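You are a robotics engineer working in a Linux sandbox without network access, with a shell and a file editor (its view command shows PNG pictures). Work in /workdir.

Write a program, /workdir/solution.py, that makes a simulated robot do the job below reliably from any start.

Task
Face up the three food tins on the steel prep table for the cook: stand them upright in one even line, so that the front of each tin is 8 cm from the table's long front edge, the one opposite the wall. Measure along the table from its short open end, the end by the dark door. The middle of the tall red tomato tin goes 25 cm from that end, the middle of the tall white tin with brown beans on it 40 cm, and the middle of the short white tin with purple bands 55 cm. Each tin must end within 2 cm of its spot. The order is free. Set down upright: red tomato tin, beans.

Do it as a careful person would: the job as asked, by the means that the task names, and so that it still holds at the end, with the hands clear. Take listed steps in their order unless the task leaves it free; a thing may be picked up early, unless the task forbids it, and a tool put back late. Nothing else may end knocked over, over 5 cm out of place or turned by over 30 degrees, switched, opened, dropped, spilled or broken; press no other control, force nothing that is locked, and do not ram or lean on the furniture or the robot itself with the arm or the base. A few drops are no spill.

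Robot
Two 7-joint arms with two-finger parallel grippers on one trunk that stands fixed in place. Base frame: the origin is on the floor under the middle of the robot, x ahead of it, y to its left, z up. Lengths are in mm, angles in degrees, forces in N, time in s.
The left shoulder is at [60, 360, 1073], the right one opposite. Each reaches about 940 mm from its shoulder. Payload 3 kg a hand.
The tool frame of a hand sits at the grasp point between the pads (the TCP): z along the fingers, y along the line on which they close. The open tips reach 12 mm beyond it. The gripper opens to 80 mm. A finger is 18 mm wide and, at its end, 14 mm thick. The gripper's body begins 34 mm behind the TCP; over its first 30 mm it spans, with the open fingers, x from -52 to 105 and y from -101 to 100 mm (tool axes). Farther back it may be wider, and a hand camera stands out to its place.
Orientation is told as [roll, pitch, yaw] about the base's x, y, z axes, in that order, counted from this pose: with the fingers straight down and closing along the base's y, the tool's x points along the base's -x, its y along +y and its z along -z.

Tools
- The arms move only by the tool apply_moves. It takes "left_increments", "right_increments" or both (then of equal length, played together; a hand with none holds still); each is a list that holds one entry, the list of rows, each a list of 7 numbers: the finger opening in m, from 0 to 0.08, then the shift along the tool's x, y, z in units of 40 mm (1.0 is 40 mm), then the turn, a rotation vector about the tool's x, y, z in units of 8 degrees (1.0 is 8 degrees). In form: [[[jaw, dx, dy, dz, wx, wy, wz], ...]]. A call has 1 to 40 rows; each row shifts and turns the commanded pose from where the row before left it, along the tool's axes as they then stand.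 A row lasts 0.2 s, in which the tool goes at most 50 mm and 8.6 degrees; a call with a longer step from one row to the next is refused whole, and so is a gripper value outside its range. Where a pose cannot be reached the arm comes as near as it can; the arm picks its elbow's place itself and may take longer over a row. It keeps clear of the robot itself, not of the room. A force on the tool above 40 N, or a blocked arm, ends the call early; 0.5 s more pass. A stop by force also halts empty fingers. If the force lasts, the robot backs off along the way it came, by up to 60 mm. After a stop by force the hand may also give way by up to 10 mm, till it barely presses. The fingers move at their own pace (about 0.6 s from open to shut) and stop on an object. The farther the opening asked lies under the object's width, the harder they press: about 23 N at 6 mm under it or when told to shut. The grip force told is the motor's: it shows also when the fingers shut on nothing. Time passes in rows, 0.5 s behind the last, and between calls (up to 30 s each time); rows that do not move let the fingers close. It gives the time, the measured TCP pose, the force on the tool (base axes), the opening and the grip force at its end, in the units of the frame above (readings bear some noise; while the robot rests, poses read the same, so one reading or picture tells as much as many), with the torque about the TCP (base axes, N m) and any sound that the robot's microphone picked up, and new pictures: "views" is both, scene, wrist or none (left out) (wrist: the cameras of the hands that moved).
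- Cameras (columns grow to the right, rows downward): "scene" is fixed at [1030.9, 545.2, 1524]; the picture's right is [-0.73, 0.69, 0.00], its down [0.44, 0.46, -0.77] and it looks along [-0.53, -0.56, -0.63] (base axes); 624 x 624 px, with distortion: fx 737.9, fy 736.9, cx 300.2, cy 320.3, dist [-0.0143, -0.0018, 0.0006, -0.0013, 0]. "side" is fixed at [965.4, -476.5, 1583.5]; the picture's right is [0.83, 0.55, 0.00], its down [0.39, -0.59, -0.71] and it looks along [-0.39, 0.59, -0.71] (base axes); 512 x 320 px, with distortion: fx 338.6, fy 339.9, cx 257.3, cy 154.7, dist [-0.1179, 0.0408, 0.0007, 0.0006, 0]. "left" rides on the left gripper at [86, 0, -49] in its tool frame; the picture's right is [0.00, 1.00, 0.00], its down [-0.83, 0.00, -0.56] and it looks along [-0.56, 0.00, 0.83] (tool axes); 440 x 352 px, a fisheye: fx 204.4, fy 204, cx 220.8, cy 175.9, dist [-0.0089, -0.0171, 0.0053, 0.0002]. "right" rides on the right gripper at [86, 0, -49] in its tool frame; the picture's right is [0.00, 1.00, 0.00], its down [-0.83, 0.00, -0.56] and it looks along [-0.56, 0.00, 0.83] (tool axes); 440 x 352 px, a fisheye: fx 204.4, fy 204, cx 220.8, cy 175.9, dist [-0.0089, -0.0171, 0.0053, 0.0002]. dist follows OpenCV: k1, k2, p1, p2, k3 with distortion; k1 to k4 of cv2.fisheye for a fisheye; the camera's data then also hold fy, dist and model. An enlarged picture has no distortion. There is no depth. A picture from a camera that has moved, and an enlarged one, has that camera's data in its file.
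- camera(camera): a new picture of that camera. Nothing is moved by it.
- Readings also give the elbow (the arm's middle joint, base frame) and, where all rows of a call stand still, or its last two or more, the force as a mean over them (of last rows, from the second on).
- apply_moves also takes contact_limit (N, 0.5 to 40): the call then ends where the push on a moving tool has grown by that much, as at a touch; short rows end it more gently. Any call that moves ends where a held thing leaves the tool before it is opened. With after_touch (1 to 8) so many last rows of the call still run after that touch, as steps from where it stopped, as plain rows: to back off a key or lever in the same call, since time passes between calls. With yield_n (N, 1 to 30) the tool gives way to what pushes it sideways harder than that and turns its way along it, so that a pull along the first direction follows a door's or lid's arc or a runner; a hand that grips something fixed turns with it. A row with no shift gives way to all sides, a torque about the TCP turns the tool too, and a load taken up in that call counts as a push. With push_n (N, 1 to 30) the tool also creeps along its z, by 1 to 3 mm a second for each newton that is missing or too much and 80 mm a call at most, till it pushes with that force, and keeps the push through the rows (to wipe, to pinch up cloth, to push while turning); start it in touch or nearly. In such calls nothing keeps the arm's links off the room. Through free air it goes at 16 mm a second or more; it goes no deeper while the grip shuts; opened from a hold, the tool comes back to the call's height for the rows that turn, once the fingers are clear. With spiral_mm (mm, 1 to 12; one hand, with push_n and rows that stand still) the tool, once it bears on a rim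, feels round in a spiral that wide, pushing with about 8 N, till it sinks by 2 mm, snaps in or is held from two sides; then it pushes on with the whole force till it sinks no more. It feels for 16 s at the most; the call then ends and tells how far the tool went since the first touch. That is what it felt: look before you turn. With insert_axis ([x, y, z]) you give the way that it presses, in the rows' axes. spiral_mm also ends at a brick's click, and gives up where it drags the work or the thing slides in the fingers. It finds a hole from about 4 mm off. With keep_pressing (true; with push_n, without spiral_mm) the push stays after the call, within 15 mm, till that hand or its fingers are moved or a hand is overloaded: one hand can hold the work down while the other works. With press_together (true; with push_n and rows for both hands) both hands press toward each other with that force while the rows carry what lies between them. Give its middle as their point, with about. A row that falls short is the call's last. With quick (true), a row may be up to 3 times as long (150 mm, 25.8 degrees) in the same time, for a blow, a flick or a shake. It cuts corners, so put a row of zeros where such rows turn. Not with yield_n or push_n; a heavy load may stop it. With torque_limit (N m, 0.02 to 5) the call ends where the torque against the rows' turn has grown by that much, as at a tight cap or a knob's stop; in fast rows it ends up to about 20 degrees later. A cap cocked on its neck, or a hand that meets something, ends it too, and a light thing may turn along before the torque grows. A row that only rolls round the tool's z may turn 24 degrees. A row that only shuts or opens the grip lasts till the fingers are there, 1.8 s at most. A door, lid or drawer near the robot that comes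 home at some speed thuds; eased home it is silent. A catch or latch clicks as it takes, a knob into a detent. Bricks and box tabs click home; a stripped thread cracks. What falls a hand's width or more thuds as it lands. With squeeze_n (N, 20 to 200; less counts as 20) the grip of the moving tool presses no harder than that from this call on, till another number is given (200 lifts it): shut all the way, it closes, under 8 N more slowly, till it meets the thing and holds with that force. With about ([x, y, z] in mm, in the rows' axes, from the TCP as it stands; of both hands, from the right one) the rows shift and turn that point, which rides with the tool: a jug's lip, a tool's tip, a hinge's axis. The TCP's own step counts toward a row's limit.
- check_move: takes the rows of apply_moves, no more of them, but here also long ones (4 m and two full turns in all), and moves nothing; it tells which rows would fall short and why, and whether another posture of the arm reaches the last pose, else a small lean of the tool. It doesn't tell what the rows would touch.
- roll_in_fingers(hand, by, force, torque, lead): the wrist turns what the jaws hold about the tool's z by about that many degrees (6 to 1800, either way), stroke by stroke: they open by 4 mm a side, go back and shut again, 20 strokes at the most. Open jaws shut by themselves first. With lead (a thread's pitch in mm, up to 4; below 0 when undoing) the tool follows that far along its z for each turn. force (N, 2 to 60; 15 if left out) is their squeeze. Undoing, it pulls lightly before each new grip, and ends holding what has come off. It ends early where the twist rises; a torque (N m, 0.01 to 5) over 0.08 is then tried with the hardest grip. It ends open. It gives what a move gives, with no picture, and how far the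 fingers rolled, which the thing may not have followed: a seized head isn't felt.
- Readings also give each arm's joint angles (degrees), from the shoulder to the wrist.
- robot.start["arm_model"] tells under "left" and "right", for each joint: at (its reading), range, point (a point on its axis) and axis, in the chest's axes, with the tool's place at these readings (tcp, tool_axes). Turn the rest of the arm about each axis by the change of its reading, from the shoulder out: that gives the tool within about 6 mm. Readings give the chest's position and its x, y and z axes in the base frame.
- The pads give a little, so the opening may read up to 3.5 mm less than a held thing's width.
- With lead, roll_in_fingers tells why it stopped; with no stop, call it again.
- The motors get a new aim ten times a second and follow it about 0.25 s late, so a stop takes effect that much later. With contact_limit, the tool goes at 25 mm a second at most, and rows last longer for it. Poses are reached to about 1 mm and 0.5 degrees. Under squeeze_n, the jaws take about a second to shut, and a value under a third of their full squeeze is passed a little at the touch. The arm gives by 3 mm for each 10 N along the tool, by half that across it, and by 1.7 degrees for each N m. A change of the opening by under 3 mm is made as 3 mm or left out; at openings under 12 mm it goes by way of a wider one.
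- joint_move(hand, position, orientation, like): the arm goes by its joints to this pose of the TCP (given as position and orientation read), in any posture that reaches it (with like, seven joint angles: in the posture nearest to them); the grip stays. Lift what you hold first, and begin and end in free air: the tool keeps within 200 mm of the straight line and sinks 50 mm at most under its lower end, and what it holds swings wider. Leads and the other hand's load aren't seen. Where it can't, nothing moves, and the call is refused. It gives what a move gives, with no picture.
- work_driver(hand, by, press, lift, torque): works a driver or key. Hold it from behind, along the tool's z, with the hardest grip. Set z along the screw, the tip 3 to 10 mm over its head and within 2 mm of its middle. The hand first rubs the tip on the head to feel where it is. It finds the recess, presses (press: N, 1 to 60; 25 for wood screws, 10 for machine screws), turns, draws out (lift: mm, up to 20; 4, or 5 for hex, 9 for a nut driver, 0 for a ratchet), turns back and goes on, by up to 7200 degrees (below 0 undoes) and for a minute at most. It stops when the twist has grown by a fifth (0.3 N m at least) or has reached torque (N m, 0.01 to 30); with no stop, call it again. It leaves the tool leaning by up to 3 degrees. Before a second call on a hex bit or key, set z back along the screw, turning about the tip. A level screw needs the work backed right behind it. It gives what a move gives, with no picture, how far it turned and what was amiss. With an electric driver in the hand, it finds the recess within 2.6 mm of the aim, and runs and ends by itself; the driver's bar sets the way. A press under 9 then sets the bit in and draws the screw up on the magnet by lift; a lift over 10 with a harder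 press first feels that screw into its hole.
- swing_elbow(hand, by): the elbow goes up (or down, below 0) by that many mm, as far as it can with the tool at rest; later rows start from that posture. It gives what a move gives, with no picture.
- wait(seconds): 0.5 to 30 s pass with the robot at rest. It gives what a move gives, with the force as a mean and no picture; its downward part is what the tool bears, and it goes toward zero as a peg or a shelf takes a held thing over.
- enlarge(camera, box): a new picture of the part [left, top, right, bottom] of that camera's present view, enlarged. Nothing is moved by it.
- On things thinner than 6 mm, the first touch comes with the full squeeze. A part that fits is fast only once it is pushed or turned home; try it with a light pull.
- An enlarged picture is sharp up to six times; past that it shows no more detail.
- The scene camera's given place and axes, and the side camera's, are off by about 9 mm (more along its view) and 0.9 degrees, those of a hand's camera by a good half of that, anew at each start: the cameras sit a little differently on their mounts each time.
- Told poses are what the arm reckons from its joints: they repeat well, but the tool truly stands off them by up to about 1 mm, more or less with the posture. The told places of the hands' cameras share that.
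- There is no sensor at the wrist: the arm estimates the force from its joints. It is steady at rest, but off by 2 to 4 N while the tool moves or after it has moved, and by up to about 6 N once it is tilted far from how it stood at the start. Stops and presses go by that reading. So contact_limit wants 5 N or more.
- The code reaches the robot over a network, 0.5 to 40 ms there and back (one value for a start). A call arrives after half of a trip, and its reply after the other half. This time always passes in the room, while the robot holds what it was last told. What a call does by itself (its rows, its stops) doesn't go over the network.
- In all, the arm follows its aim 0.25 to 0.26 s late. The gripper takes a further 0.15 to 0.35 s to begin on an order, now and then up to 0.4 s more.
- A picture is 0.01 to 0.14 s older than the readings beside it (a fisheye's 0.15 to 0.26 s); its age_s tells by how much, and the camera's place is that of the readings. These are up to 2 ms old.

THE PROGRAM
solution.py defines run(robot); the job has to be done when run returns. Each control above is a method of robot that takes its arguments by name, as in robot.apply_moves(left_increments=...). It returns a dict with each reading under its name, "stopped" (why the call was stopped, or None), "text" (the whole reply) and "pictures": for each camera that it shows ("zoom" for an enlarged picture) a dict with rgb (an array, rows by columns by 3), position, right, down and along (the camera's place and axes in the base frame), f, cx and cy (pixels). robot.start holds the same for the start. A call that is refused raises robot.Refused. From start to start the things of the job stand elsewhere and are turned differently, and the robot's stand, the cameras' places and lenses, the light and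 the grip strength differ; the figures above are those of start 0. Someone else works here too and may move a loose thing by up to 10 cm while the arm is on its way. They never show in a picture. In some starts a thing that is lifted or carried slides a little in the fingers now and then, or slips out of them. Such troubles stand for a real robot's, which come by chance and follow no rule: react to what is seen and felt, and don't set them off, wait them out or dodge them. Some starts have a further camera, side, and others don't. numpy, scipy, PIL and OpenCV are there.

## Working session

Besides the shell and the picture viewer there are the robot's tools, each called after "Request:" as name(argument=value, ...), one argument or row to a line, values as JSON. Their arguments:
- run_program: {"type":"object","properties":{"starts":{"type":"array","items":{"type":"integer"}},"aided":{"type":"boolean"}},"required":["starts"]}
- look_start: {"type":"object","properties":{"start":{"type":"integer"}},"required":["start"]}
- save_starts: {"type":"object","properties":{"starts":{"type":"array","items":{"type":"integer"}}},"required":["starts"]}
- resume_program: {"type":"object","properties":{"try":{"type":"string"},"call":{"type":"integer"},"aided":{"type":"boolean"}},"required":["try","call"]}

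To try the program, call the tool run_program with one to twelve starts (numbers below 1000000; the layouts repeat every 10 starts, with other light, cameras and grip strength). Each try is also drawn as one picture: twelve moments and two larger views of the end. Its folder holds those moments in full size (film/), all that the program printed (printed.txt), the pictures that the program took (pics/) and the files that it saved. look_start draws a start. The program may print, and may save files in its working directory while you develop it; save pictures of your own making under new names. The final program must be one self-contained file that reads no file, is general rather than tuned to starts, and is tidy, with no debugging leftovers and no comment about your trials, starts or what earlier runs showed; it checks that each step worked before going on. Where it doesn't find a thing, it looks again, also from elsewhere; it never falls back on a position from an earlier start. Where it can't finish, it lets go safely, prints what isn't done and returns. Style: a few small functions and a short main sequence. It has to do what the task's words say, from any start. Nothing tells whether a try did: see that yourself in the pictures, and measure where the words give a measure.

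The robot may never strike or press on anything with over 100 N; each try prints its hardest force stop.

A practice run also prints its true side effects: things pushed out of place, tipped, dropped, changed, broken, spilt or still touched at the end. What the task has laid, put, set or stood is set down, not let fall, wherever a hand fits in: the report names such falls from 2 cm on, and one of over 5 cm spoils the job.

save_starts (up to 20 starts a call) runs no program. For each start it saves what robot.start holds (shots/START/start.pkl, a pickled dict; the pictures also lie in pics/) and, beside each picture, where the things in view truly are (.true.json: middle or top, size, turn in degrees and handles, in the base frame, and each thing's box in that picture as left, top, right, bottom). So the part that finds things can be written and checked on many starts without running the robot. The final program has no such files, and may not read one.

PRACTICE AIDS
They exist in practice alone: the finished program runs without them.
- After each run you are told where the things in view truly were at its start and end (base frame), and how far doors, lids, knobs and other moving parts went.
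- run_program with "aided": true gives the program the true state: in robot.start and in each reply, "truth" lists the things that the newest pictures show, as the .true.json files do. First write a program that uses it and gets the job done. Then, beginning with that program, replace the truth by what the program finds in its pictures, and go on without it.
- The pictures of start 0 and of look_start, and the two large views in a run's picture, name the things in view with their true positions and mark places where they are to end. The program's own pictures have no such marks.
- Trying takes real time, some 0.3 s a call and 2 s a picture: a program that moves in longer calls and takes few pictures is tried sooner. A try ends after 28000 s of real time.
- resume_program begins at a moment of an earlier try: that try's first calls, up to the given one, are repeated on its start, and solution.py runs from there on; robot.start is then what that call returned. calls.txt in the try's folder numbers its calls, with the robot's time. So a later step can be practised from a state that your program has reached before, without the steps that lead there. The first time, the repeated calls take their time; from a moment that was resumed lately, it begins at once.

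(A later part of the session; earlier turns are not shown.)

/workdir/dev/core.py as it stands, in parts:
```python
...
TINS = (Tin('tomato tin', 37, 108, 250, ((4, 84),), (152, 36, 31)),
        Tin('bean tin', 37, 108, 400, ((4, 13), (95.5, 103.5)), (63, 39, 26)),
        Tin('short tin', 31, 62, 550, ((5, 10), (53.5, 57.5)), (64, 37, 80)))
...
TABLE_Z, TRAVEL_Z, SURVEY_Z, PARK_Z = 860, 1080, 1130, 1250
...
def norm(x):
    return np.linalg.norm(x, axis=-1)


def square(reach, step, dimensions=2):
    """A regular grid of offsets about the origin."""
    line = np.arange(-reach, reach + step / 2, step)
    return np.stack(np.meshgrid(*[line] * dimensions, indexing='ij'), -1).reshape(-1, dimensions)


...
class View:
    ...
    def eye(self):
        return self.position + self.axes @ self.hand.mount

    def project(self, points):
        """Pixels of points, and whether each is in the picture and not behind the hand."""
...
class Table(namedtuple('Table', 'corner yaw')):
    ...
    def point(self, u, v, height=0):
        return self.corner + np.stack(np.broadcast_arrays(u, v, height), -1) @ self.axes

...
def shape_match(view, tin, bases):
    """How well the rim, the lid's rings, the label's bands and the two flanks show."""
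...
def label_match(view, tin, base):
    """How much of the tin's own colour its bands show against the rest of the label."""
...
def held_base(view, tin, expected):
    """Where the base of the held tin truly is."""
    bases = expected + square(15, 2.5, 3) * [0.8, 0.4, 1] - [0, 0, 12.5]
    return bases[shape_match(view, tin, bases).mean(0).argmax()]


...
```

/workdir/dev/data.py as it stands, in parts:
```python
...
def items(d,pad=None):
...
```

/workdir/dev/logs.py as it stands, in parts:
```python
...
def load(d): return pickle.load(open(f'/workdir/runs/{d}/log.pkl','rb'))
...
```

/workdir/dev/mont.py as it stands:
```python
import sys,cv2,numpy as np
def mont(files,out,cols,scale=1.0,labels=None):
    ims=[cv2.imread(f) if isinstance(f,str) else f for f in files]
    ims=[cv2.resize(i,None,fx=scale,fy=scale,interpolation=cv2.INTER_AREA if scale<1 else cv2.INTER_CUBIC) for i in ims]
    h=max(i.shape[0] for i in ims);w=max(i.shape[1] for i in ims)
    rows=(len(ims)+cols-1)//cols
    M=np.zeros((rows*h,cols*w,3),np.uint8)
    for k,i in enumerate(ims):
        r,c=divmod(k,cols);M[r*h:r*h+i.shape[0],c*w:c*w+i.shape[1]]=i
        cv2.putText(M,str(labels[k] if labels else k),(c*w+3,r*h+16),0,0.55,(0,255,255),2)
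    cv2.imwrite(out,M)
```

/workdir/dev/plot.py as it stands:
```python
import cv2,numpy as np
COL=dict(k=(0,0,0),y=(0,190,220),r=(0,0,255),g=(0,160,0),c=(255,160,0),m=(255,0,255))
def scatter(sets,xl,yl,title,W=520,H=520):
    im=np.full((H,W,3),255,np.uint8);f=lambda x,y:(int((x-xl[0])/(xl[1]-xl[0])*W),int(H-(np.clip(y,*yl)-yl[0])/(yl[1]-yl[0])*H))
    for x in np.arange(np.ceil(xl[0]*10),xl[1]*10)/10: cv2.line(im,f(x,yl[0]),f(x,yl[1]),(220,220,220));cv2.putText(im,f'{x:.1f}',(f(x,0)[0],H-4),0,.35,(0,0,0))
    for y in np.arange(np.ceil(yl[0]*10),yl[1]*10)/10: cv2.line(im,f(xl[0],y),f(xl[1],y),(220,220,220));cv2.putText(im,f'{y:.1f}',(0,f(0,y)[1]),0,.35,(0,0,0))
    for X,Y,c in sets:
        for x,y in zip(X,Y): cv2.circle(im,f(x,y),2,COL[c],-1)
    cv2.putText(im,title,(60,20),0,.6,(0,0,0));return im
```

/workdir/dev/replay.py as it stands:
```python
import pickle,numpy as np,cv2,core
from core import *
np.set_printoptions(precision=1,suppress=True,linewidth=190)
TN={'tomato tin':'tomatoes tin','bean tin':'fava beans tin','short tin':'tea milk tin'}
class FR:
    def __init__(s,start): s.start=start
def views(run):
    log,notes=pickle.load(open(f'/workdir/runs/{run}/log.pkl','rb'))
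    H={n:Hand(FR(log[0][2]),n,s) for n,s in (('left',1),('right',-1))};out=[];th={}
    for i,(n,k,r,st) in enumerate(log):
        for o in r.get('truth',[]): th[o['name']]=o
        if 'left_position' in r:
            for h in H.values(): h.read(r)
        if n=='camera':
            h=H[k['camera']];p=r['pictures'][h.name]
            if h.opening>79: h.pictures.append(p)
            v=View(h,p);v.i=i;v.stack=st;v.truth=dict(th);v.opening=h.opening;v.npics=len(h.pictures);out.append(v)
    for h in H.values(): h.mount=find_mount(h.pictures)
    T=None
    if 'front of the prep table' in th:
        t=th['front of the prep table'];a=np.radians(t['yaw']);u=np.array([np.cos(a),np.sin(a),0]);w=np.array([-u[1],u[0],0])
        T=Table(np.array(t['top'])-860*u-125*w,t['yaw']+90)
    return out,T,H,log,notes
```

Request:
run_program(
  starts=[20,21,22,23,24,25,26,27,28,29],
  aided=true,
)

```text
start 20: the program ran to its end; ended at 539 s after 412 calls; force stops 0; side effects: none; picture: runs/006_start20/film.png
truly, at the start (base frame, mm): tomatoes tin middle [736.0, -96.0, 914.0], turned -155.0 degrees; front of the prep table top [705.0, -300.0, 860.0], turned -90.0 degrees; fava beans tin middle [823.0, 143.0, 914.0], turned 115.0 degrees; tea milk tin middle [679.0, -232.0, 891.0], turned 93.0 degrees; steel tumbler middle [900.0, 300.0, 910.0], turned -90.0 degrees; yoghurt jug middle [909.0, 437.0, 940.0], turned -150.0 degrees
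truly, at the end (base frame, mm): tomatoes tin middle [716.0, 278.0, 914.0], turned -129.0 degrees; front of the prep table top [705.0, -300.0, 860.0], turned -90.0 degrees; fava beans tin middle [823.0, 143.0, 914.0], turned 115.0 degrees; tea milk tin middle [679.0, -232.0, 891.0], turned 93.0 degrees
truly, parts that move: mixer speed knob turns from 0 (shut) to 135 (open) degrees: 0 at the start, 0 to 0 on the way, 0 at the end; roti maker switch turns from -8 (shut) to 8 (open) degrees: -8 at the start, -8 to -8 on the way, -8 at the end
tomato tin left 20 29
Trying again: things are not where they were
tomato tin left 15 26
Trying again: another tin has been moved
tomato tin left 0 14
Trying again: the tin slides in the fingers
tomato tin left 0 14
Trying again: the tin slides in the fingers
tomato tin left 0 14
Trying again: the tin slides in the fingers
tomato tin left 0 14
Trying again: the tin slides in the fingers
tomato tin left 0 14
Trying again: the tin slides in the fingers
tomato tin left 0 14
Trying again: the tin slides in the fingers
tomato tin left 0 14
Trying again: the tin slides in the fingers
tomato tin left 0 14
Trying again: the tin slides in the fingers
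tomato tin left 0 14
Trying again: the tin slides in the fingers
tomato tin left 0 14
Trying again: the tin slides in the fingers
tomato tin left 0 14
Trying again: the tin slides in the fingers
tomato tin left 0 14
Trying again: the tin slides in the fingers
tomato tin left 0 14
Trying again: the tin slides in the fingers
tomato tin left 0 14
Trying again: the tin slides in the fingers
tomato tin left 0 14
Trying again: the tin slides in the fingers
tomato tin left 0 14
Trying again: the tin slides in the fingers
tomato tin left 0 14
Trying again: the tin slides in the fingers
tomato tin left 0 14
Trying again: the tin slides in the fingers
Not in place: tomato tin, bean tin, short tin

start 21: the program ran to its end; ended at 828 s after 499 calls; force stops 0; side effects: none; picture: runs/006_start21/film.png
truly, at the start (base frame, mm): tomatoes tin middle [771.0, -43.0, 914.0], turned 167.0 degrees; front of the prep table top [923.0, -279.0, 860.0], turned -45.0 degrees; fava beans tin middle [666.0, 91.0, 914.0], turned -39.0 degrees; tea milk tin middle [851.0, -173.0, 891.0], turned -48.0 degrees; steel tumbler middle [636.0, 283.0, 910.0], turned -45.0 degrees; yoghurt jug middle [545.0, 386.0, 940.0], turned -105.0 degrees; roti maker switch middle [808.0, 182.0, 888.0], turned to -8.0 degrees (shut -8.0, open 8.0); mixer speed knob middle [696.0, 470.0, 922.0], turned to 0.0 degrees (shut 0.0, open 135.0); mixer jar middle [746.0, 520.0, 1083.0], turned -135.0 degrees; mixer jar lid middle [764.0, 537.0, 1187.0], turned -135.0 degrees; roti maker middle [925.0, 274.0, 902.0], turned -45.0 degrees; mixer grinder middle [764.0, 537.0, 939.0], turned -45.0 degrees
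truly, at the end (base frame, mm): tomatoes tin middle [491.0, 147.0, 914.0], turned -167.0 degrees; front of the prep table top [923.0, -279.0, 860.0], turned -45.0 degrees; fava beans tin middle [597.0, 41.0, 914.0], turned 7.0 degrees; tea milk tin middle [699.0, -70.0, 891.0], turned 21.0 degrees; yoghurt jug middle [545.0, 386.0, 940.0], turned -105.0 degrees
truly, parts that move: roti maker switch turns from -8 (shut) to 8 (open) degrees: -8 at the start, -8 to -8 on the way, -8 at the end; mixer speed knob turns from 0 (shut) to 135 (open) degrees: 0 at the start, 0 to 0 on the way, 0 at the end
tomato tin right 10 22
short tin right 15 26
Trying again: the tin slides in the fingers
bean tin right 5 21
short tin right 20 33
Trying again: the tin slides in the fingers
short tin right 15 29
bean tin right 15 37
Trying again: things are not where they were
bean tin right 10 36
Trying again: things are not where they were
All three tins stand in line.

start 22: the program ran to its end; ended at 292 s after 201 calls; force stops 0; side effects: none; picture: runs/006_start22/film.png
truly, at the start (base frame, mm): tomatoes tin middle [803.0, -136.0, 914.0], turned 112.0 degrees; front of the prep table top [852.0, -279.0, 860.0], turned -45.0 degrees; fava beans tin middle [614.0, 107.0, 914.0], turned -124.0 degrees; tea milk tin middle [907.0, -279.0, 891.0], turned 103.0 degrees; steel tumbler middle [566.0, 283.0, 910.0], turned -45.0 degrees; roti maker switch middle [737.0, 182.0, 888.0], turned to -8.0 degrees (shut -8.0, open 8.0); yoghurt jug middle [474.0, 386.0, 940.0], turned -105.0 degrees; mixer speed knob middle [625.0, 470.0, 922.0], turned to 0.0 degrees (shut 0.0, open 135.0); roti maker middle [854.0, 274.0, 902.0], turned -45.0 degrees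; mixer jar middle [675.0, 520.0, 1083.0], turned -135.0 degrees; mixer jar lid middle [693.0, 537.0, 1187.0], turned -135.0 degrees
truly, at the end (base frame, mm): tomatoes tin middle [422.0, 146.0, 914.0], turned 150.0 degrees; front of the prep table top [852.0, -279.0, 860.0], turned -45.0 degrees; fava beans tin middle [528.0, 39.0, 914.0], turned -70.0 degrees; tea milk tin middle [630.0, -69.0, 891.0], turned -175.0 degrees; yoghurt jug middle [474.0, 386.0, 940.0], turned -105.0 degrees; mixer jar lid middle [693.0, 537.0, 1187.0], turned -135.0 degrees; mixer jar middle [675.0, 520.0, 1083.0], turned -135.0 degrees
truly, parts that move: roti maker switch turns from -8 (shut) to 8 (open) degrees: -8 at the start, -8 to -8 on the way, -8 at the end; mixer speed knob turns from 0 (shut) to 135 (open) degrees: 0 at the start, 0 to 0 on the way, 0 at the end; roti maker lid turns from 0 (shut) to 100 (open) degrees: 100 at the start, 100 to 100 on the way, 100 at the end
tomato tin right 10 22
bean tin right 0 17
short tin right 25 36
All three tins stand in line.

start 23: the program ran to its end; ended at 215 s after 149 calls; force stops 0; side effects: none; picture: runs/006_start23/film.png
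truly, at the start (base frame, mm): tomatoes tin middle [682.0, -110.0, 914.0], turned -152.0 degrees; front of the prep table top [817.0, -314.0, 860.0], turned -45.0 degrees; fava beans tin middle [566.0, 94.0, 914.0], turned 27.0 degrees; tea milk tin middle [794.0, -268.0, 891.0], turned -35.0 degrees; mixer jar lid middle [657.0, 502.0, 1187.0], turned -135.0 degrees; mixer jar middle [640.0, 485.0, 1083.0], turned -135.0 degrees; steel tumbler middle [530.0, 248.0, 910.0], turned -45.0 degrees; yoghurt jug middle [439.0, 351.0, 940.0], turned -105.0 degrees; mixer speed knob middle [590.0, 435.0, 922.0], turned to 0.0 degrees (shut 0.0, open 135.0); roti maker switch middle [701.0, 147.0, 888.0], turned to -8.0 degrees (shut -8.0, open 8.0); mixer grinder middle [657.0, 502.0, 939.0], turned -45.0 degrees; roti maker lid middle [929.0, 349.0, 1066.0], turned to 100.0 degrees (shut 0.0, open 100.0); roti maker middle [818.0, 239.0, 902.0], turned -45.0 degrees; mixer grinder plug middle [860.0, 577.0, 1060.0], turned -45.0 degrees
truly, at the end (base frame, mm): tomatoes tin middle [385.0, 109.0, 914.0], turned -118.0 degrees; front of the prep table top [817.0, -314.0, 860.0], turned -45.0 degrees; fava beans tin middle [490.0, 3.0, 914.0], turned 62.0 degrees; tea milk tin middle [592.0, -107.0, 891.0], turned 51.0 degrees; mixer jar lid middle [657.0, 502.0, 1187.0], turned -135.0 degrees; yoghurt jug middle [439.0, 351.0, 940.0], turned -105.0 degrees; mixer jar middle [640.0, 485.0, 1083.0], turned -135.0 degrees; mixer speed knob middle [590.0, 435.0, 922.0], turned to 0.0 degrees (shut 0.0, open 135.0)
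truly, parts that move: mixer speed knob turns from 0 (shut) to 135 (open) degrees: 0 at the start, 0 to 0 on the way, 0 at the end; roti maker switch turns from -8 (shut) to 8 (open) degrees: -8 at the start, -8 to -8 on the way, -8 at the end; roti maker lid turns from 0 (shut) to 100 (open) degrees: 100 at the start, 100 to 100 on the way, 100 at the end
tomato tin right 0 13
bean tin right 0 17
short tin right 0 17
All three tins stand in line.

start 24: the program ran to its end; ended at 791 s after 494 calls; force stops 0; side effects: none; picture: runs/006_start24/film.png
truly, at the start (base frame, mm): tomatoes tin middle [735.0, -41.0, 914.0], turned -66.0 degrees; front of the prep table top [923.0, -279.0, 860.0], turned -45.0 degrees; fava beans tin middle [694.0, 87.0, 914.0], turned -178.0 degrees; tea milk tin middle [760.0, -176.0, 891.0], turned -127.0 degrees; yoghurt jug middle [545.0, 387.0, 940.0], turned -105.0 degrees; steel tumbler middle [636.0, 283.0, 910.0], turned -45.0 degrees; mixer speed knob middle [696.0, 470.0, 922.0], turned to 0.0 degrees (shut 0.0, open 135.0); mixer jar lid middle [763.0, 538.0, 1187.0], turned -135.0 degrees; mixer jar middle [746.0, 520.0, 1083.0], turned -135.0 degrees; roti maker switch middle [807.0, 183.0, 888.0], turned to -8.0 degrees (shut -8.0, open 8.0)
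truly, at the end (base frame, mm): tomatoes tin middle [492.0, 144.0, 914.0], turned -87.0 degrees; front of the prep table top [923.0, -279.0, 860.0], turned -45.0 degrees; fava beans tin middle [597.0, 36.0, 914.0], turned -124.0 degrees; tea milk tin middle [699.0, -73.0, 891.0], turned -48.0 degrees; yoghurt jug middle [545.0, 387.0, 940.0], turned -105.0 degrees
truly, parts that move: mixer speed knob turns from 0 (shut) to 135 (open) degrees: 0 at the start, 0 to 0 on the way, 0 at the end; roti maker switch turns from -8 (shut) to 8 (open) degrees: -8 at the start, -8 to -8 on the way, -8 at the end
tomato tin right 0 17
bean tin right 5 21
short tin right 0 18
Trying again: the tin slides in the fingers
short tin right 0 18
Trying again: no tin can be moved
Trying again: no tin can be moved
bean tin right 0 19
Trying again: the tin does not keep still
All three tins stand in line.

start 25: the program ran to its end; ended at 721 s after 477 calls; force stops 0; side effects: none; picture: runs/006_start25/film.png
truly, at the start (base frame, mm): tomatoes tin middle [690.0, -162.0, 914.0], turned 122.0 degrees; front of the prep table top [655.0, -350.0, 860.0], turned -90.0 degrees; fava beans tin middle [764.0, 153.0, 914.0], turned -86.0 degrees; tea milk tin middle [667.0, -270.0, 891.0], turned -12.0 degrees; rolling board middle [910.0, -240.0, 875.0], turned -90.0 degrees; steel tumbler middle [850.0, 250.0, 910.0], turned -90.0 degrees
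truly, at the end (base frame, mm): tomatoes tin middle [652.0, 257.0, 914.0], turned 108.0 degrees; front of the prep table top [655.0, -350.0, 860.0], turned -90.0 degrees; fava beans tin middle [652.0, 106.0, 914.0], turned -78.0 degrees; tea milk tin middle [647.0, -44.0, 891.0], turned 30.0 degrees
truly, parts that move: mixer speed knob turns from 0 (shut) to 135 (open) degrees: 0 at the start, 0 to 0 on the way, 0 at the end; roti maker switch turns from -8 (shut) to 8 (open) degrees: -8 at the start, -8 to -8 on the way, -8 at the end; roti maker lid turns from 0 (shut) to 100 (open) degrees: 100 at the start, 100 to 100 on the way, 100 at the end
tomato tin left 20 29
Trying again: the tin slides in the fingers
tomato tin left 0 13
Trying again: another tin has been moved
tomato tin left 10 36
bean tin left 10 26
Trying again: things are not where they were
bean tin left 20 30
Trying again: the tin does not keep still
bean tin left 20 30
Trying again: stopped in row 4 (left hand): the held thing left the tool; the commanded pose is now the measured one
bean tin left 15 27
short tin right 0 15
Trying again: no tin can be moved
Trying again: the left hand fell short
Trying again: the left hand fell short
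Trying again: the left hand fell short
Trying again: the left hand fell short
Trying again: the left hand fell short
Trying again: the left hand fell short
Trying again: the left hand fell short
Trying again: the left hand fell short
Trying again: the left hand fell short
All three tins stand in line.

start 26: the program ran to its end; ended at 372 s after 266 calls; force stops 0; side effects: none; picture: runs/006_start26/film.png
truly, at the start (base frame, mm): tomatoes tin middle [482.0, -588.0, 914.0], turned 151.0 degrees; front of the prep table top [405.0, -750.0, 860.0], turned -90.0 degrees; fava beans tin middle [530.0, -312.0, 914.0], turned -54.0 degrees; tea milk tin middle [426.0, -713.0, 891.0], turned -95.0 degrees; yoghurt jug middle [609.0, -12.0, 940.0], turned -150.0 degrees; steel tumbler middle [600.0, -150.0, 910.0], turned -90.0 degrees; mixer jar lid middle [870.0, -60.0, 1187.0], turned -180.0 degrees; mixer jar middle [845.0, -60.0, 1083.0], turned -180.0 degrees; mixer speed knob middle [774.0, -60.0, 922.0], turned to 0.0 degrees (shut 0.0, open 135.0); mixer grinder middle [870.0, -60.0, 939.0], turned -90.0 degrees; roti maker switch middle [650.0, -342.0, 888.0], turned to -8.0 degrees (shut -8.0, open 8.0)
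truly, at the end (base frame, mm): tomatoes tin middle [403.0, -143.0, 914.0], turned -148.0 degrees; front of the prep table top [405.0, -750.0, 860.0], turned -90.0 degrees; fava beans tin middle [404.0, -294.0, 914.0], turned -38.0 degrees; tea milk tin middle [398.0, -444.0, 891.0], turned -5.0 degrees
truly, parts that move: mixer speed knob turns from 0 (shut) to 135 (open) degrees: 0 at the start, 0 to 0 on the way, 0 at the end; roti maker switch turns from -8 (shut) to 8 (open) degrees: -8 at the start, -8 to -8 on the way, -8 at the end; roti maker lid turns from 0 (shut) to 100 (open) degrees: 100 at the start, 100 to 100 on the way, 100 at the end
tomato tin right 0 10
bean tin right 0 11
Trying again: things are not where they were
bean tin right 0 12
short tin right 0 13
Trying again: no tin can be moved
All three tins stand in line.

start 27: the program ran to its end; ended at 216 s after 153 calls; force stops 0; side effects: none; picture: runs/006_start27/film.png
truly, at the start (base frame, mm): tomatoes tin middle [740.0, -127.0, 914.0], turned -172.0 degrees; front of the prep table top [887.0, -315.0, 860.0], turned -45.0 degrees; fava beans tin middle [638.0, 49.0, 914.0], turned -85.0 degrees; tea milk tin middle [859.0, -317.0, 891.0], turned -102.0 degrees; steel tumbler middle [601.0, 247.0, 910.0], turned -45.0 degrees; yoghurt jug middle [510.0, 351.0, 940.0], turned -105.0 degrees; roti maker switch middle [772.0, 147.0, 888.0], turned to -8.0 degrees (shut -8.0, open 8.0); mixer jar lid middle [728.0, 502.0, 1187.0], turned -135.0 degrees; mixer jar middle [711.0, 484.0, 1083.0], turned -135.0 degrees; mixer speed knob middle [661.0, 434.0, 922.0], turned to 0.0 degrees (shut 0.0, open 135.0); roti maker middle [889.0, 239.0, 902.0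], turned -45.0 degrees; mixer grinder middle [728.0, 502.0, 939.0], turned -45.0 degrees
truly, at the end (base frame, mm): tomatoes tin middle [456.0, 113.0, 914.0], turned -141.0 degrees; front of the prep table top [887.0, -315.0, 860.0], turned -45.0 degrees; fava beans tin middle [563.0, 8.0, 914.0], turned -31.0 degrees; tea milk tin middle [665.0, -105.0, 891.0], turned -15.0 degrees; yoghurt jug middle [510.0, 351.0, 940.0], turned -105.0 degrees; mixer jar lid middle [728.0, 502.0, 1187.0], turned -135.0 degrees
truly, parts that move: roti maker switch turns from -8 (shut) to 8 (open) degrees: -8 at the start, -8 to -8 on the way, -8 at the end; mixer speed knob turns from 0 (shut) to 135 (open) degrees: 0 at the start, 0 to 0 on the way, 0 at the end
tomato tin right 0 14
bean tin right 0 17
short tin right 15 29
All three tins stand in line.

start 28: the program ran to its end; ended at 552 s after 348 calls; force stops 0; side effects: none; picture: runs/006_start28/film.png
truly, at the start (base frame, mm): tomatoes tin middle [717.0, -87.0, 914.0], turned 114.0 degrees; front of the prep table top [888.0, -314.0, 860.0], turned -45.0 degrees; fava beans tin middle [682.0, 60.0, 914.0], turned 84.0 degrees; tea milk tin middle [785.0, -263.0, 891.0], turned 81.0 degrees; steel tumbler middle [601.0, 248.0, 910.0], turned -45.0 degrees; yoghurt jug middle [510.0, 351.0, 940.0], turned -105.0 degrees; roti maker switch middle [772.0, 147.0, 888.0], turned to -8.0 degrees (shut -8.0, open 8.0); mixer jar lid middle [728.0, 502.0, 1187.0], turned -135.0 degrees; mixer speed knob middle [661.0, 435.0, 922.0], turned to 0.0 degrees (shut 0.0, open 135.0); mixer jar middle [710.0, 485.0, 1083.0], turned -135.0 degrees
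truly, at the end (base frame, mm): tomatoes tin middle [456.0, 109.0, 914.0], turned 148.0 degrees; front of the prep table top [888.0, -314.0, 860.0], turned -45.0 degrees; fava beans tin middle [563.0, 5.0, 914.0], turned 93.0 degrees; tea milk tin middle [665.0, -105.0, 891.0], turned 164.0 degrees; yoghurt jug middle [510.0, 351.0, 940.0], turned -105.0 degrees; mixer jar lid middle [728.0, 502.0, 1187.0], turned -135.0 degrees
truly, parts that move: roti maker switch turns from -8 (shut) to 8 (open) degrees: -8 at the start, -8 to -8 on the way, -8 at the end; mixer speed knob turns from 0 (shut) to 135 (open) degrees: 0 at the start, 0 to 0 on the way, 0 at the end; roti maker lid turns from 0 (shut) to 100 (open) degrees: 100 at the start, 100 to 100 on the way, 100 at the end
tomato tin right 0 16
Trying again: things are not where they were
tomato tin right 0 13
bean tin right 0 16
Trying again: no tin can be moved
Trying again: no tin can be moved
Trying again: no tin can be moved
Trying again: no tin can be moved
Trying again: no tin can be moved
short tin right 0 18
All three tins stand in line.

start 29: the program ran to its end; ended at 729 s after 472 calls; force stops 0; side effects: none; picture: runs/006_start29/film.png
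truly, at the start (base frame, mm): tomatoes tin middle [713.0, -43.0, 914.0], turned 17.0 degrees; front of the prep table top [852.0, -279.0, 860.0], turned -45.0 degrees; fava beans tin middle [607.0, 118.0, 914.0], turned 36.0 degrees; tea milk tin middle [845.0, -245.0, 891.0], turned 139.0 degrees; steel tumbler middle [566.0, 283.0, 910.0], turned -45.0 degrees; yoghurt jug middle [474.0, 386.0, 940.0], turned -105.0 degrees; roti maker switch middle [737.0, 182.0, 888.0], turned to -8.0 degrees (shut -8.0, open 8.0); mixer speed knob middle [625.0, 470.0, 922.0], turned to 0.0 degrees (shut 0.0, open 135.0); mixer jar lid middle [693.0, 537.0, 1187.0], turned -135.0 degrees; mixer jar middle [675.0, 520.0, 1083.0], turned -135.0 degrees; roti maker middle [854.0, 274.0, 902.0], turned -45.0 degrees; mixer grinder middle [693.0, 537.0, 939.0], turned -45.0 degrees
truly, at the end (base frame, mm): tomatoes tin middle [418.0, 148.0, 914.0], turned -14.0 degrees; front of the prep table top [852.0, -279.0, 860.0], turned -45.0 degrees; fava beans tin middle [525.0, 41.0, 914.0], turned 80.0 degrees; tea milk tin middle [628.0, -71.0, 891.0], turned -142.0 degrees; yoghurt jug middle [474.0, 386.0, 940.0], turned -105.0 degrees; mixer jar lid middle [693.0, 537.0, 1187.0], turned -135.0 degrees; mixer jar middle [675.0, 520.0, 1083.0], turned -135.0 degrees
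truly, parts that move: roti maker switch turns from -8 (shut) to 8 (open) degrees: -8 at the start, -8 to -8 on the way, -8 at the end; mixer speed knob turns from 0 (shut) to 135 (open) degrees: 0 at the start, 0 to 0 on the way, 0 at the end; roti maker lid turns from 0 (shut) to 100 (open) degrees: 100 at the start, 100 to 100 on the way, 100 at the end
tomato tin right 0 14
Trying again: things are not where they were
tomato tin right 5 21
Trying again: the tin slides in the fingers
tomato tin right 5 21
Trying again: the tin slides in the fingers
tomato tin right 5 21
Trying again: the tin slides in the fingers
tomato tin right 5 23
Trying again: the tin slides in the fingers
tomato tin right 5 22
Trying again: the tin slides in the fingers
tomato tin left 0 10
bean tin right 0 17
short tin right 10 25
All three tins stand in line.
```

```bash
cd /workdir/dev; cat > t8.py <<'E'
from replay import *
from mont import mont
from multiprocessing import Pool
def one(s):
    run=f'006_start{s}'
    V,T,H,log,notes=views(run);out=[];ims=[]
    for v in V:
        if 'carry' not in v.stack: continue
        n=[x for x in notes if x['n']<=v.i][-1];tin=[t for t in TINS if t.name==n['tin']][0]
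        o=v.truth[TN[tin.name]];c=np.array(o['centre'])-[0,0,tin.height/2];exp=v.position-n['plan'][3]
        b=held_base(v,tin,exp);m=shape_match(v,tin,np.array([b,c]))
        bad=abs(b[2]-c[2])>6
        out.append(f"{s} {v.i} {tin.name} tilt {n['plan'][2]} true-exp {c-exp} tilt {o['tilt']} est-true {b-c} {(m.T*100).round().astype(int).tolist()} {'BAD' if bad else ''}")
        if bad or c[2]<878: ims.append((f'{s} {v.i}',v.picture['rgb'][...,::-1].copy()))
    return out,ims
if __name__=='__main__':
    cv2.setNumThreads(1)
    with Pool(2) as P: R=P.map(one,range(20,30))
    L=sum([r[0] for r in R],[]);print(len(L));print('\n'.join([l for l in L if 'BAD' in l or '-2' in l.split('true-exp')[1][:22]][:60]))
    I=sum([r[1][:3] for r in R],[])[:16];mont([i[1] for i in I],'m.png',4,1,[i[0] for i in I])
E
OMP_NUM_THREADS=1 python t8.py
```

```text
174
20 75 tomato tin tilt 0 true-exp [-0.2 -0.6 -0.1] tilt 0 est-true [  0.2  -0.4 -22.4] [[65, 23, 57, 83], [15, 27, 79, 80]] BAD
20 93 tomato tin tilt 0 true-exp [-0.9 -1.2 -0.2] tilt 0 est-true [  0.9   1.2 -22.3] [[66, 22, 55, 84], [14, 26, 64, 62]] BAD
20 201 tomato tin tilt 0 true-exp [ 0.3 -0.4  0.7] tilt 0 est-true [  1.7   1.4 -23.2] [[66, 23, 56, 80], [18, 20, 86, 77]] BAD
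20 219 tomato tin tilt 0 true-exp [ 0.3 -0.2  0. ] tilt 0 est-true [  1.7   0.2 -22.5] [[67, 25, 54, 79], [14, 26, 86, 85]] BAD
20 237 tomato tin tilt 0 true-exp [ 0.4 -1.3  0. ] tilt 0 est-true [  3.6   0.3 -25. ] [[62, 26, 58, 76], [22, 18, 86, 64]] BAD
20 255 tomato tin tilt 0 true-exp [ 0.5 -1.1  0.4] tilt 0 est-true [  1.5   1.1 -22.9] [[64, 24, 56, 82], [18, 16, 87, 70]] BAD
20 273 tomato tin tilt 0 true-exp [ 0.1 -1.1 -0.3] tilt 0 est-true [ -0.1   1.1 -22.2] [[65, 28, 50, 81], [16, 18, 83, 68]] BAD
20 327 tomato tin tilt 0 true-exp [ 0.4 -0.9  0.3] tilt 0 est-true [  1.6   0.9 -22.8] [[64, 26, 54, 79], [16, 21, 78, 72]] BAD
20 345 tomato tin tilt 0 true-exp [ 0.1 -0.9 -0.9] tilt 0 est-true [ -0.1   0.9 -21.6] [[65, 26, 51, 78], [9, 22, 74, 70]] BAD
20 363 tomato tin tilt 0 true-exp [ 0.  -0.3  0.4] tilt 0 est-true [  2.    0.3 -25.4] [[66, 22, 52, 81], [20, 19, 92, 81]] BAD
20 387 tomato tin tilt 0 true-exp [-0.3 -0.5 -1. ] tilt 0 est-true [  4.3  -0.5 -24. ] [[57, 25, 61, 76], [20, 21, 60, 72]] BAD
20 405 tomato tin tilt 0 true-exp [ 0.5 -0.4  1. ] tilt 0 est-true [  1.5   0.4 -23.5] [[64, 24, 54, 81], [22, 18, 91, 85]] BAD
21 101 short tin tilt 15 true-exp [ -0.6  -0.1 -25.9] tilt 0 est-true [ 2.6  0.1 -1.6] [[66, 58, 91, 49], [70, 51, 88, 50]] 
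21 169 short tin tilt 20 true-exp [  0.6   0.5 -25.9] tilt 0 est-true [-0.6 -0.5  0.9] [[68, 53, 88, 58], [75, 55, 89, 51]] 
24 101 bean tin tilt 5 true-exp [ 1.3 -0.3 -0.6] tilt 0 est-true [  0.7   1.3 -11.9] [[70, 44, 40, 68], [13, 20, 70, 70]] BAD
24 104 bean tin tilt 5 true-exp [ 1.7 -0.1 -0.1] tilt 0 est-true [ -1.7   1.1 -12.4] [[62, 47, 35, 86], [20, 21, 81, 65]] BAD
24 107 bean tin tilt 5 true-exp [ 1.2 -0.5  0. ] tilt 0 est-true [ -1.2   1.5 -12.5] [[59, 47, 36, 87], [14, 18, 74, 75]] BAD
24 110 bean tin tilt 5 true-exp [0.9 0.  0.2] tilt 0 est-true [ -0.9   2.  -12.7] [[70, 41, 38, 73], [17, 22, 80, 77]] BAD
24 134 short tin tilt 0 true-exp [ -0.9  -1.1 -23.7] tilt 0 est-true [-1.1  1.1  1.2] [[69, 58, 92, 81], [70, 58, 89, 72]] 
25 58 tomato tin tilt 20 true-exp [  2.8  -0.9 -27.8] tilt 0 est-true [-0.8 -0.1  0.3] [[66, 53, 84, 88], [65, 52, 86, 88]] 
28 79 tomato tin tilt 0 true-exp [-2.2 -1.1 -0.1] tilt 1 est-true [0.2 0.1 0.1] [[25, 31, 91, 79], [24, 32, 89, 79]] 
28 82 tomato tin tilt 0 true-exp [-2.  -0.4  0.6] tilt 0 est-true [ 2.   0.4 -3.1] [[27, 28, 94, 73], [36, 19, 89, 78]] 
29 50 tomato tin tilt 5 true-exp [ 0.5 -1.8 -0.7] tilt 0 est-true [ -0.5   2.8 -24.3] [[58, 23, 71, 83], [16, 25, 87, 84]] BAD
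29 68 tomato tin tilt 5 true-exp [ 0.3 -1.5 -0.1] tilt 0 est-true [ -0.3   2.5 -24.9] [[60, 21, 72, 81], [33, 20, 91, 83]] BAD
29 86 tomato tin tilt 5 true-exp [ 0.4 -1.2 -0.6] tilt 0 est-true [ -0.4   2.2 -24.4] [[55, 27, 71, 87], [31, 11, 93, 84]] BAD
29 104 tomato tin tilt 5 true-exp [-0.3 -2.3  0.1] tilt 0 est-true [  0.3   2.3 -25.1] [[63, 13, 68, 83], [26, 14, 94, 82]] BAD
29 128 tomato tin tilt 5 true-exp [-0.2 -1.5  1. ] tilt 1 est-true [  0.2   1.5 -23.5] [[67, 11, 62, 81], [29, 14, 90, 88]] BAD
29 134 tomato tin tilt 5 true-exp [-0.7 -0.9  0.7] tilt 0 est-true [  0.7   0.9 -23.2] [[67, 13, 64, 85], [27, 25, 92, 89]] BAD
29 208 short tin tilt 10 true-exp [-1.7 -0.2 -0.6] tilt 0 est-true [ 7.7 -0.8 -6.9] [[70, 52, 67, 52], [26, 26, 93, 69]] BAD
29 220 short tin tilt 10 true-exp [-0.6 -2.1 -0.5] tilt 0 est-true [ 0.6  2.1 -4.5] [[46, 66, 70, 67], [23, 25, 90, 74]] 
29 223 short tin tilt 10 true-exp [-0.6 -2.1 -1.2] tilt 0 est-true [ 0.6  1.1 -3.8] [[45, 65, 70, 82], [22, 26, 87, 78]] 
```

View /workdir/dev/m.png

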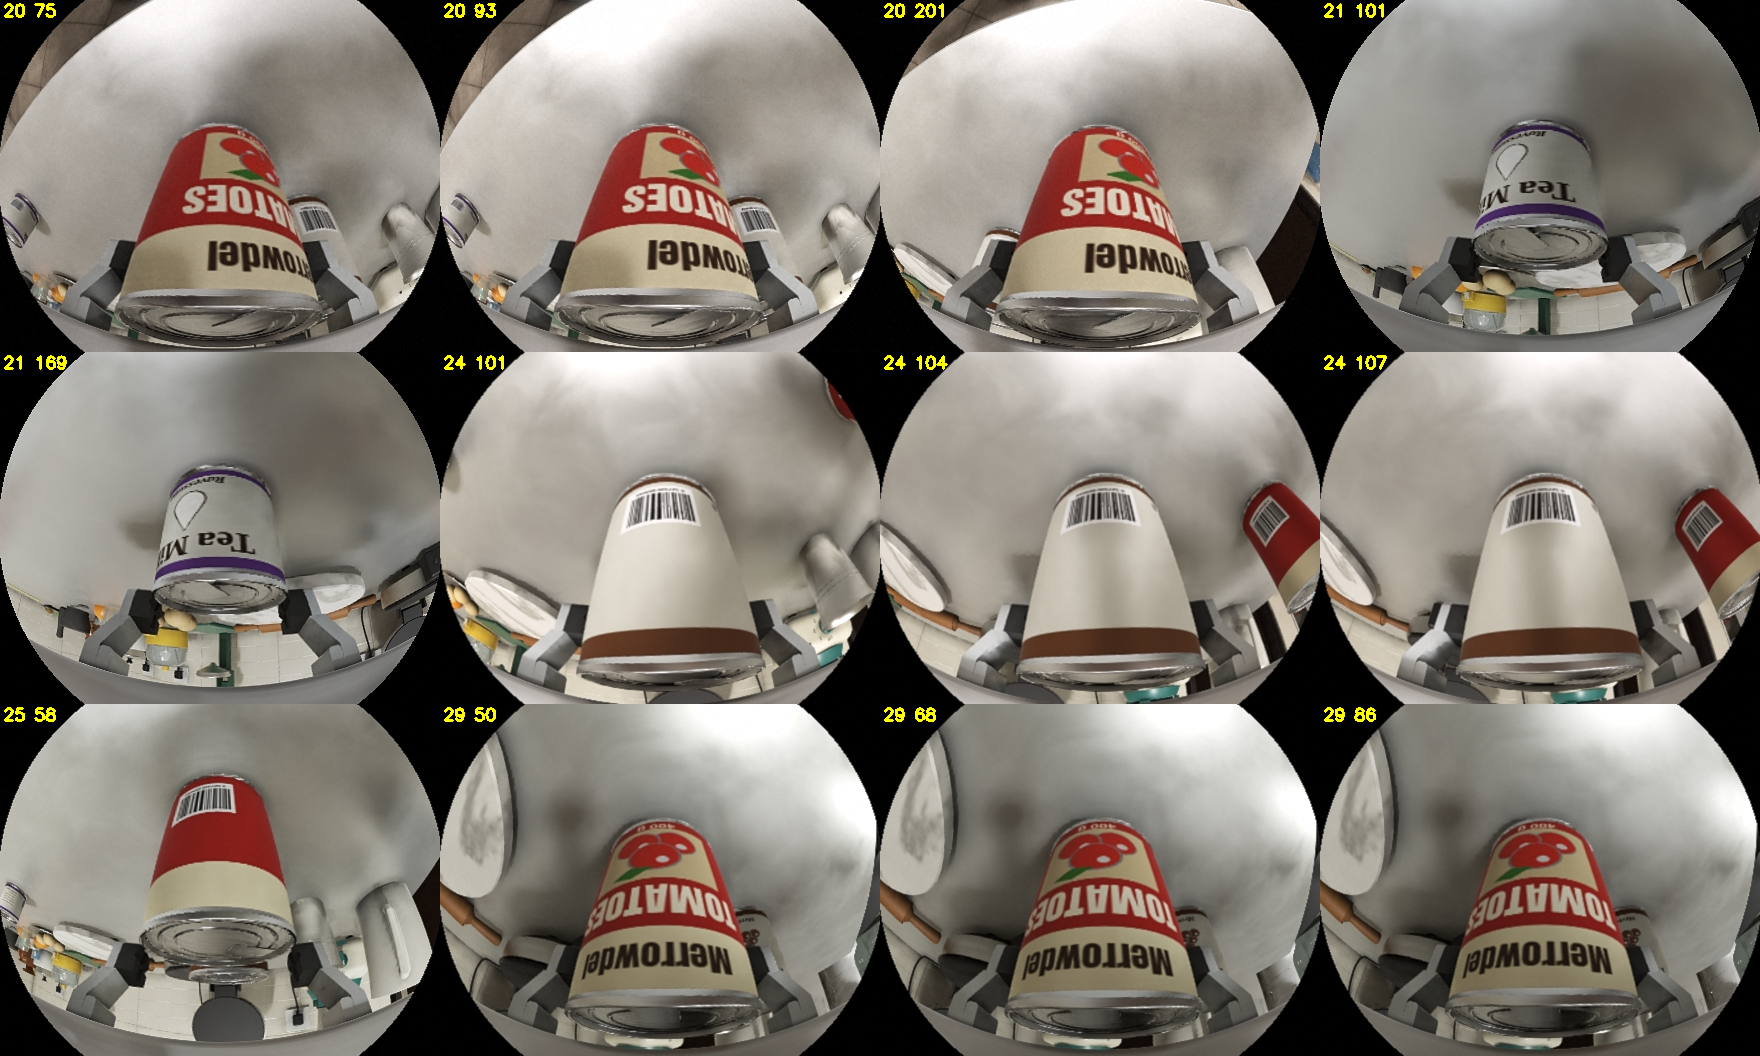

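```bash
cd /workdir/dev; cat > t9.py <<'E'
from replay import *
from multiprocessing import Pool
def cands(view,tin,near,reach):
    bases = [*near[:2], TABLE_Z] + square(reach, 3.5) @ np.eye(2, 3)
    scores = shape_match(view, tin, bases).mean(0).reshape(round(len(bases) ** 0.5), -1)
    peaks = np.where(scores == ndimage.maximum_filter(scores, 7), scores, 0).ravel()
    for base in bases[np.argsort(-peaks)[:5]]:
        for step in (1.2, 0.3):
            tried = base + square(3 * step, step) @ np.eye(2, 3)
            match = shape_match(view, tin, tried);best = match.mean(0).argmax();base=tried[best]
        yield base,match[:,best]
def one(s):
    V,T,H,log,notes=views(f'006_start{s}');out=[];ns=0
    for k,v in enumerate(V):
        if 'carry' in v.stack or 'locate_table' in v.stack: continue
        kind='survey' if 'survey' in v.stack else 'hover' if 'line_up' in v.stack and 'view_from' not in v.stack else 'after' if 'view_from' not in v.stack else 'other'
        if kind=='survey':
            ns+=1
            if ns>14: continue
        for tin in TINS:
            for b,m in cands(v,tin,v.position,280 if kind in('survey','other') else 160):
                near=min((norm(np.array(o['centre'][:2])-b[:2]),n) for n,o in v.truth.items() if 'centre' in o)
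                o=v.truth.get(TN[tin.name]);err=b[:2]-np.array(o['centre'][:2]) if o else np.array([999,999])
                out.append(dict(s=s,k=k,i=v.i,kind=kind,tin=tin.name,b=b,m=m,label=label_match(v,tin,b),near=near,err=err,errt=np.r_[err,0]@v.axes,
                  steep=np.arctan2(norm((v.eye-b)[:2])-tin.radius,v.eye[2]-860-tin.height),dist=norm(v.eye-b),hand=v.hand.name,off=norm((v.position-b)[:2])))
    return out
if __name__=='__main__':
    cv2.setNumThreads(1)
    with Pool(2) as P: R=sum(P.map(one,range(20,30),1),[])
    pickle.dump(R,open('rows.pkl','wb'))
E
time OMP_NUM_THREADS=1 python t9.py
cat > t10.py <<'E'
import pickle,numpy as np
from plot import *
np.set_printoptions(precision=2,suppress=True,linewidth=190)
rows=pickle.load(open('rows.pkl','rb'));ims=[];ims2=[]
for tin in ('tomato tin','bean tin','short tin'):
    R=[r for r in rows if r['tin']==tin];S=[];S2=[]
    for r in R: r['true']=np.linalg.norm(r['err'])<15
    for sel,c in ((lambda r:not r['true'] and r['near'][0]>40,'k'),(lambda r:not r['true'] and r['near'][0]<=40,'r'),(lambda r:r['true'] and r['kind'] in('survey','other'),'g'),(lambda r:r['true'] and r['kind'] in('hover','after'),'c')):
        Q=[r for r in R if sel(r)];S.append(([r['m'].mean() for r in Q],[r['label'] for r in Q],c))
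        S2.append(([r['m'].mean() for r in Q],[r['m'][:2].mean() for r in Q],c))
    ims.append(scatter(S,(0,.9),(-.4,.9),tin));ims2.append(scatter(S2,(0,.9),(0,.9),'lid'))
cv2.imwrite('m.png',np.vstack([np.hstack(ims),np.hstack(ims2)]))
for s in range(20,30):
  for h in ('left','right'):
    A=np.array([r['errt'][:2] for r in rows if r['s']==s and r['hand']==h and r['true'] and r['kind'] in('hover','after') and r['off']<10])
    if len(A): print(s,h,len(A),A.mean(0),A.std(0),abs(A).max(0))
E
python t10.py
```

```text
20 left 61 [-0.27  0.86] [0.7 0.5] [2.08 1.97]
21 right 17 [-0.07 -0.28] [0.66 0.47] [1.23 1.01]
22 right 9 [0.74 0.83] [0.62 0.45] [2.07 1.33]
23 right 9 [ 0.06 -0.28] [0.73 0.56] [1.35 1.19]
24 right 19 [0.55 0.35] [0.7  0.78] [1.78 1.28]
25 left 22 [-0.44 -0.31] [0.8  0.54] [1.8  1.75]
25 right 4 [-0.85 -0.92] [0.72 0.62] [1.94 1.41]
26 right 9 [ 0.26 -0.24] [0.83 0.39] [1.62 0.95]
27 right 9 [0.33 0.54] [0.88 0.66] [1.36 1.89]
28 right 12 [-0.31  0.01] [0.61 0.61] [1.1  1.02]
29 left 3 [-1.04 -0.52] [0.6  0.19] [1.65 0.73]
29 right 22 [-0.92 -0.39] [0.6  0.39] [1.69 0.96]
real	6m34.303s
user	10m59.024s
sys	0m26.475s
```

View /workdir/dev/m.png

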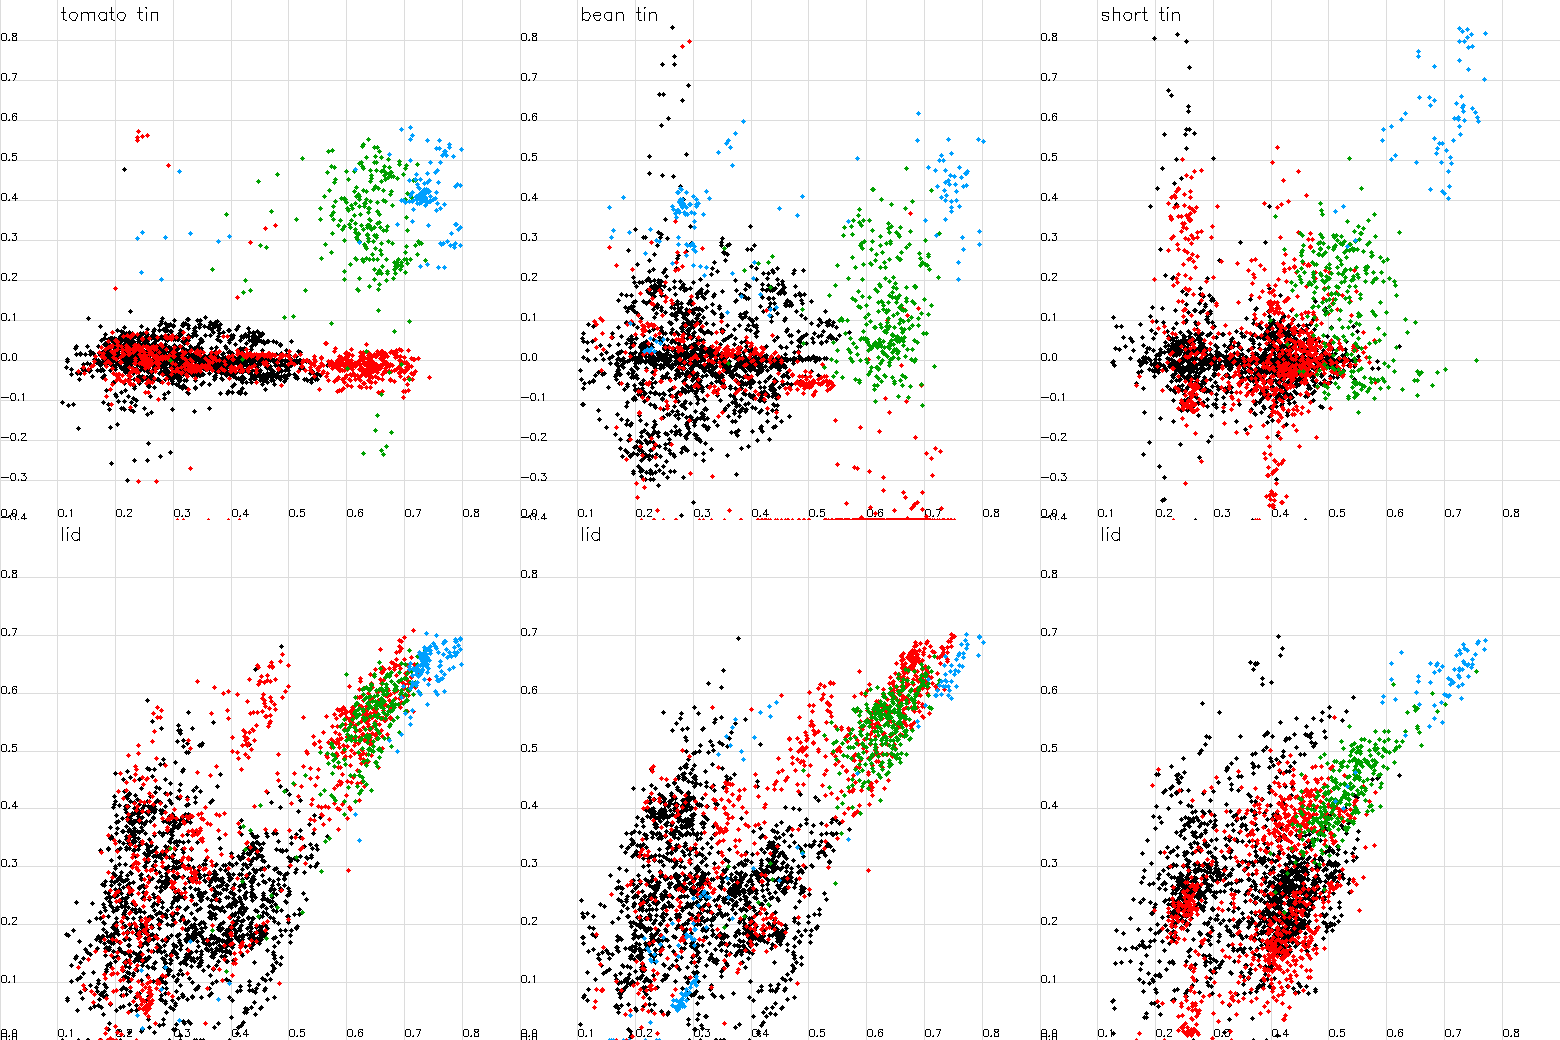

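```bash
cd /workdir/dev; cat > t11.py <<'E'
from replay import *
from multiprocessing import Pool
def one(s):
    V,T,H,log,notes=views(f'006_start{s}');out=[]
    S=[v for v in V if 'survey' in v.stack and 'view_from' in v.stack]
    for q in range(0,min(len(S)-6,28),7):
        vs=S[q:q+7];th=vs[-1].truth
        bases=T.point(*np.ogrid[40:1150:4,30:400:4])
        for tin in TINS:
            M=[];W=[]
            for v in vs:
                top=bases+[0,0,tin.height];near=(norm((bases-v.eye)[...,:2])<330)
                w=(v.project(top)[1]&near)/(norm(top-v.eye)/300)**2
                m=np.zeros(w.shape);m[w>0]=shape_match(v,tin,bases[w>0]).mean(0);M.append(m);W.append(w)
            M,W=np.array(M),np.array(W)
            for mode in (1,3):
                sc=(ndimage.maximum_filter(M,(1,mode,mode))*W).sum(0)/(W.sum(0)+.5)
                sc=ndimage.gaussian_filter(sc,.6) if mode==3 else sc
                pk=np.where(sc==ndimage.maximum_filter(sc,9),sc,0).ravel()
                for j in np.argsort(-pk)[:6]:
                    b=bases.reshape(-1,3)[j];w=W.reshape(7,-1)[:,j];L=[];L2=[];st=[]
                    for v in vs:
                        L.append(label_match(v,tin,b));st.append(np.arctan2(norm((v.eye-b)[:2])-tin.radius,v.eye[2]-860-tin.height))
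                    near=min((norm(np.array(o['centre'][:2])-b[:2]),n) for n,o in th.items() if 'centre' in o)
                    out.append(dict(s=s,q=q,mode=mode,tin=tin.name,b=b,sc=pk[j],w=w,L=np.array(L),st=np.array(st),near=near,err=b[:2]-np.array(th[TN[tin.name]]['centre'][:2])))
    return out
if __name__=='__main__':
    cv2.setNumThreads(1)
    with Pool(2) as P: R=sum(P.map(one,range(20,30),1),[])
    pickle.dump(R,open('rows2.pkl','wb'))
E
time OMP_NUM_THREADS=1 python t11.py
cat > t12.py <<'E'
import pickle,numpy as np
from plot import *
rows=pickle.load(open('rows2.pkl','rb'));out=[]
for mode in (1,3):
  ims=[]
  for tin in ('tomato tin','bean tin','short tin'):
    R=[r for r in rows if r['tin']==tin and r['mode']==mode];S=[]
    for r in R:
        r['true']=np.linalg.norm(r['err'])<15;w=r['w']*np.clip(r['st'],0,1)**2;r['label']=(w@r['L'])/w.sum()
    for sel,c in ((lambda r:not r['true'] and r['near'][0]>40,'k'),(lambda r:not r['true'] and r['near'][0]<=40,'r'),(lambda r:r['true'],'g')):
        Q=[r for r in R if sel(r)];S.append(([r['sc'] for r in Q],[r['label'] for r in Q],c))
    print(mode,tin,len(Q),np.abs([r['err'] for r in Q]).max(0))
    ims.append(scatter(S,(0,.9),(-.4,.9),tin))
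  out.append(np.hstack(ims))
cv2.imwrite('m.png',np.vstack(out))
E
python t12.py
```

```text
1 tomato tin 29 [4. 4.]
1 bean tin 29 [4.26641456 4.402633  ]
1 short tin 29 [5.         4.83914114]
3 tomato tin 29 [5. 7.]
3 bean tin 29 [5.         4.42579413]
3 short tin 29 [5.         4.47456736]
real	1m8.418s
user	2m0.098s
sys	0m7.168s
```

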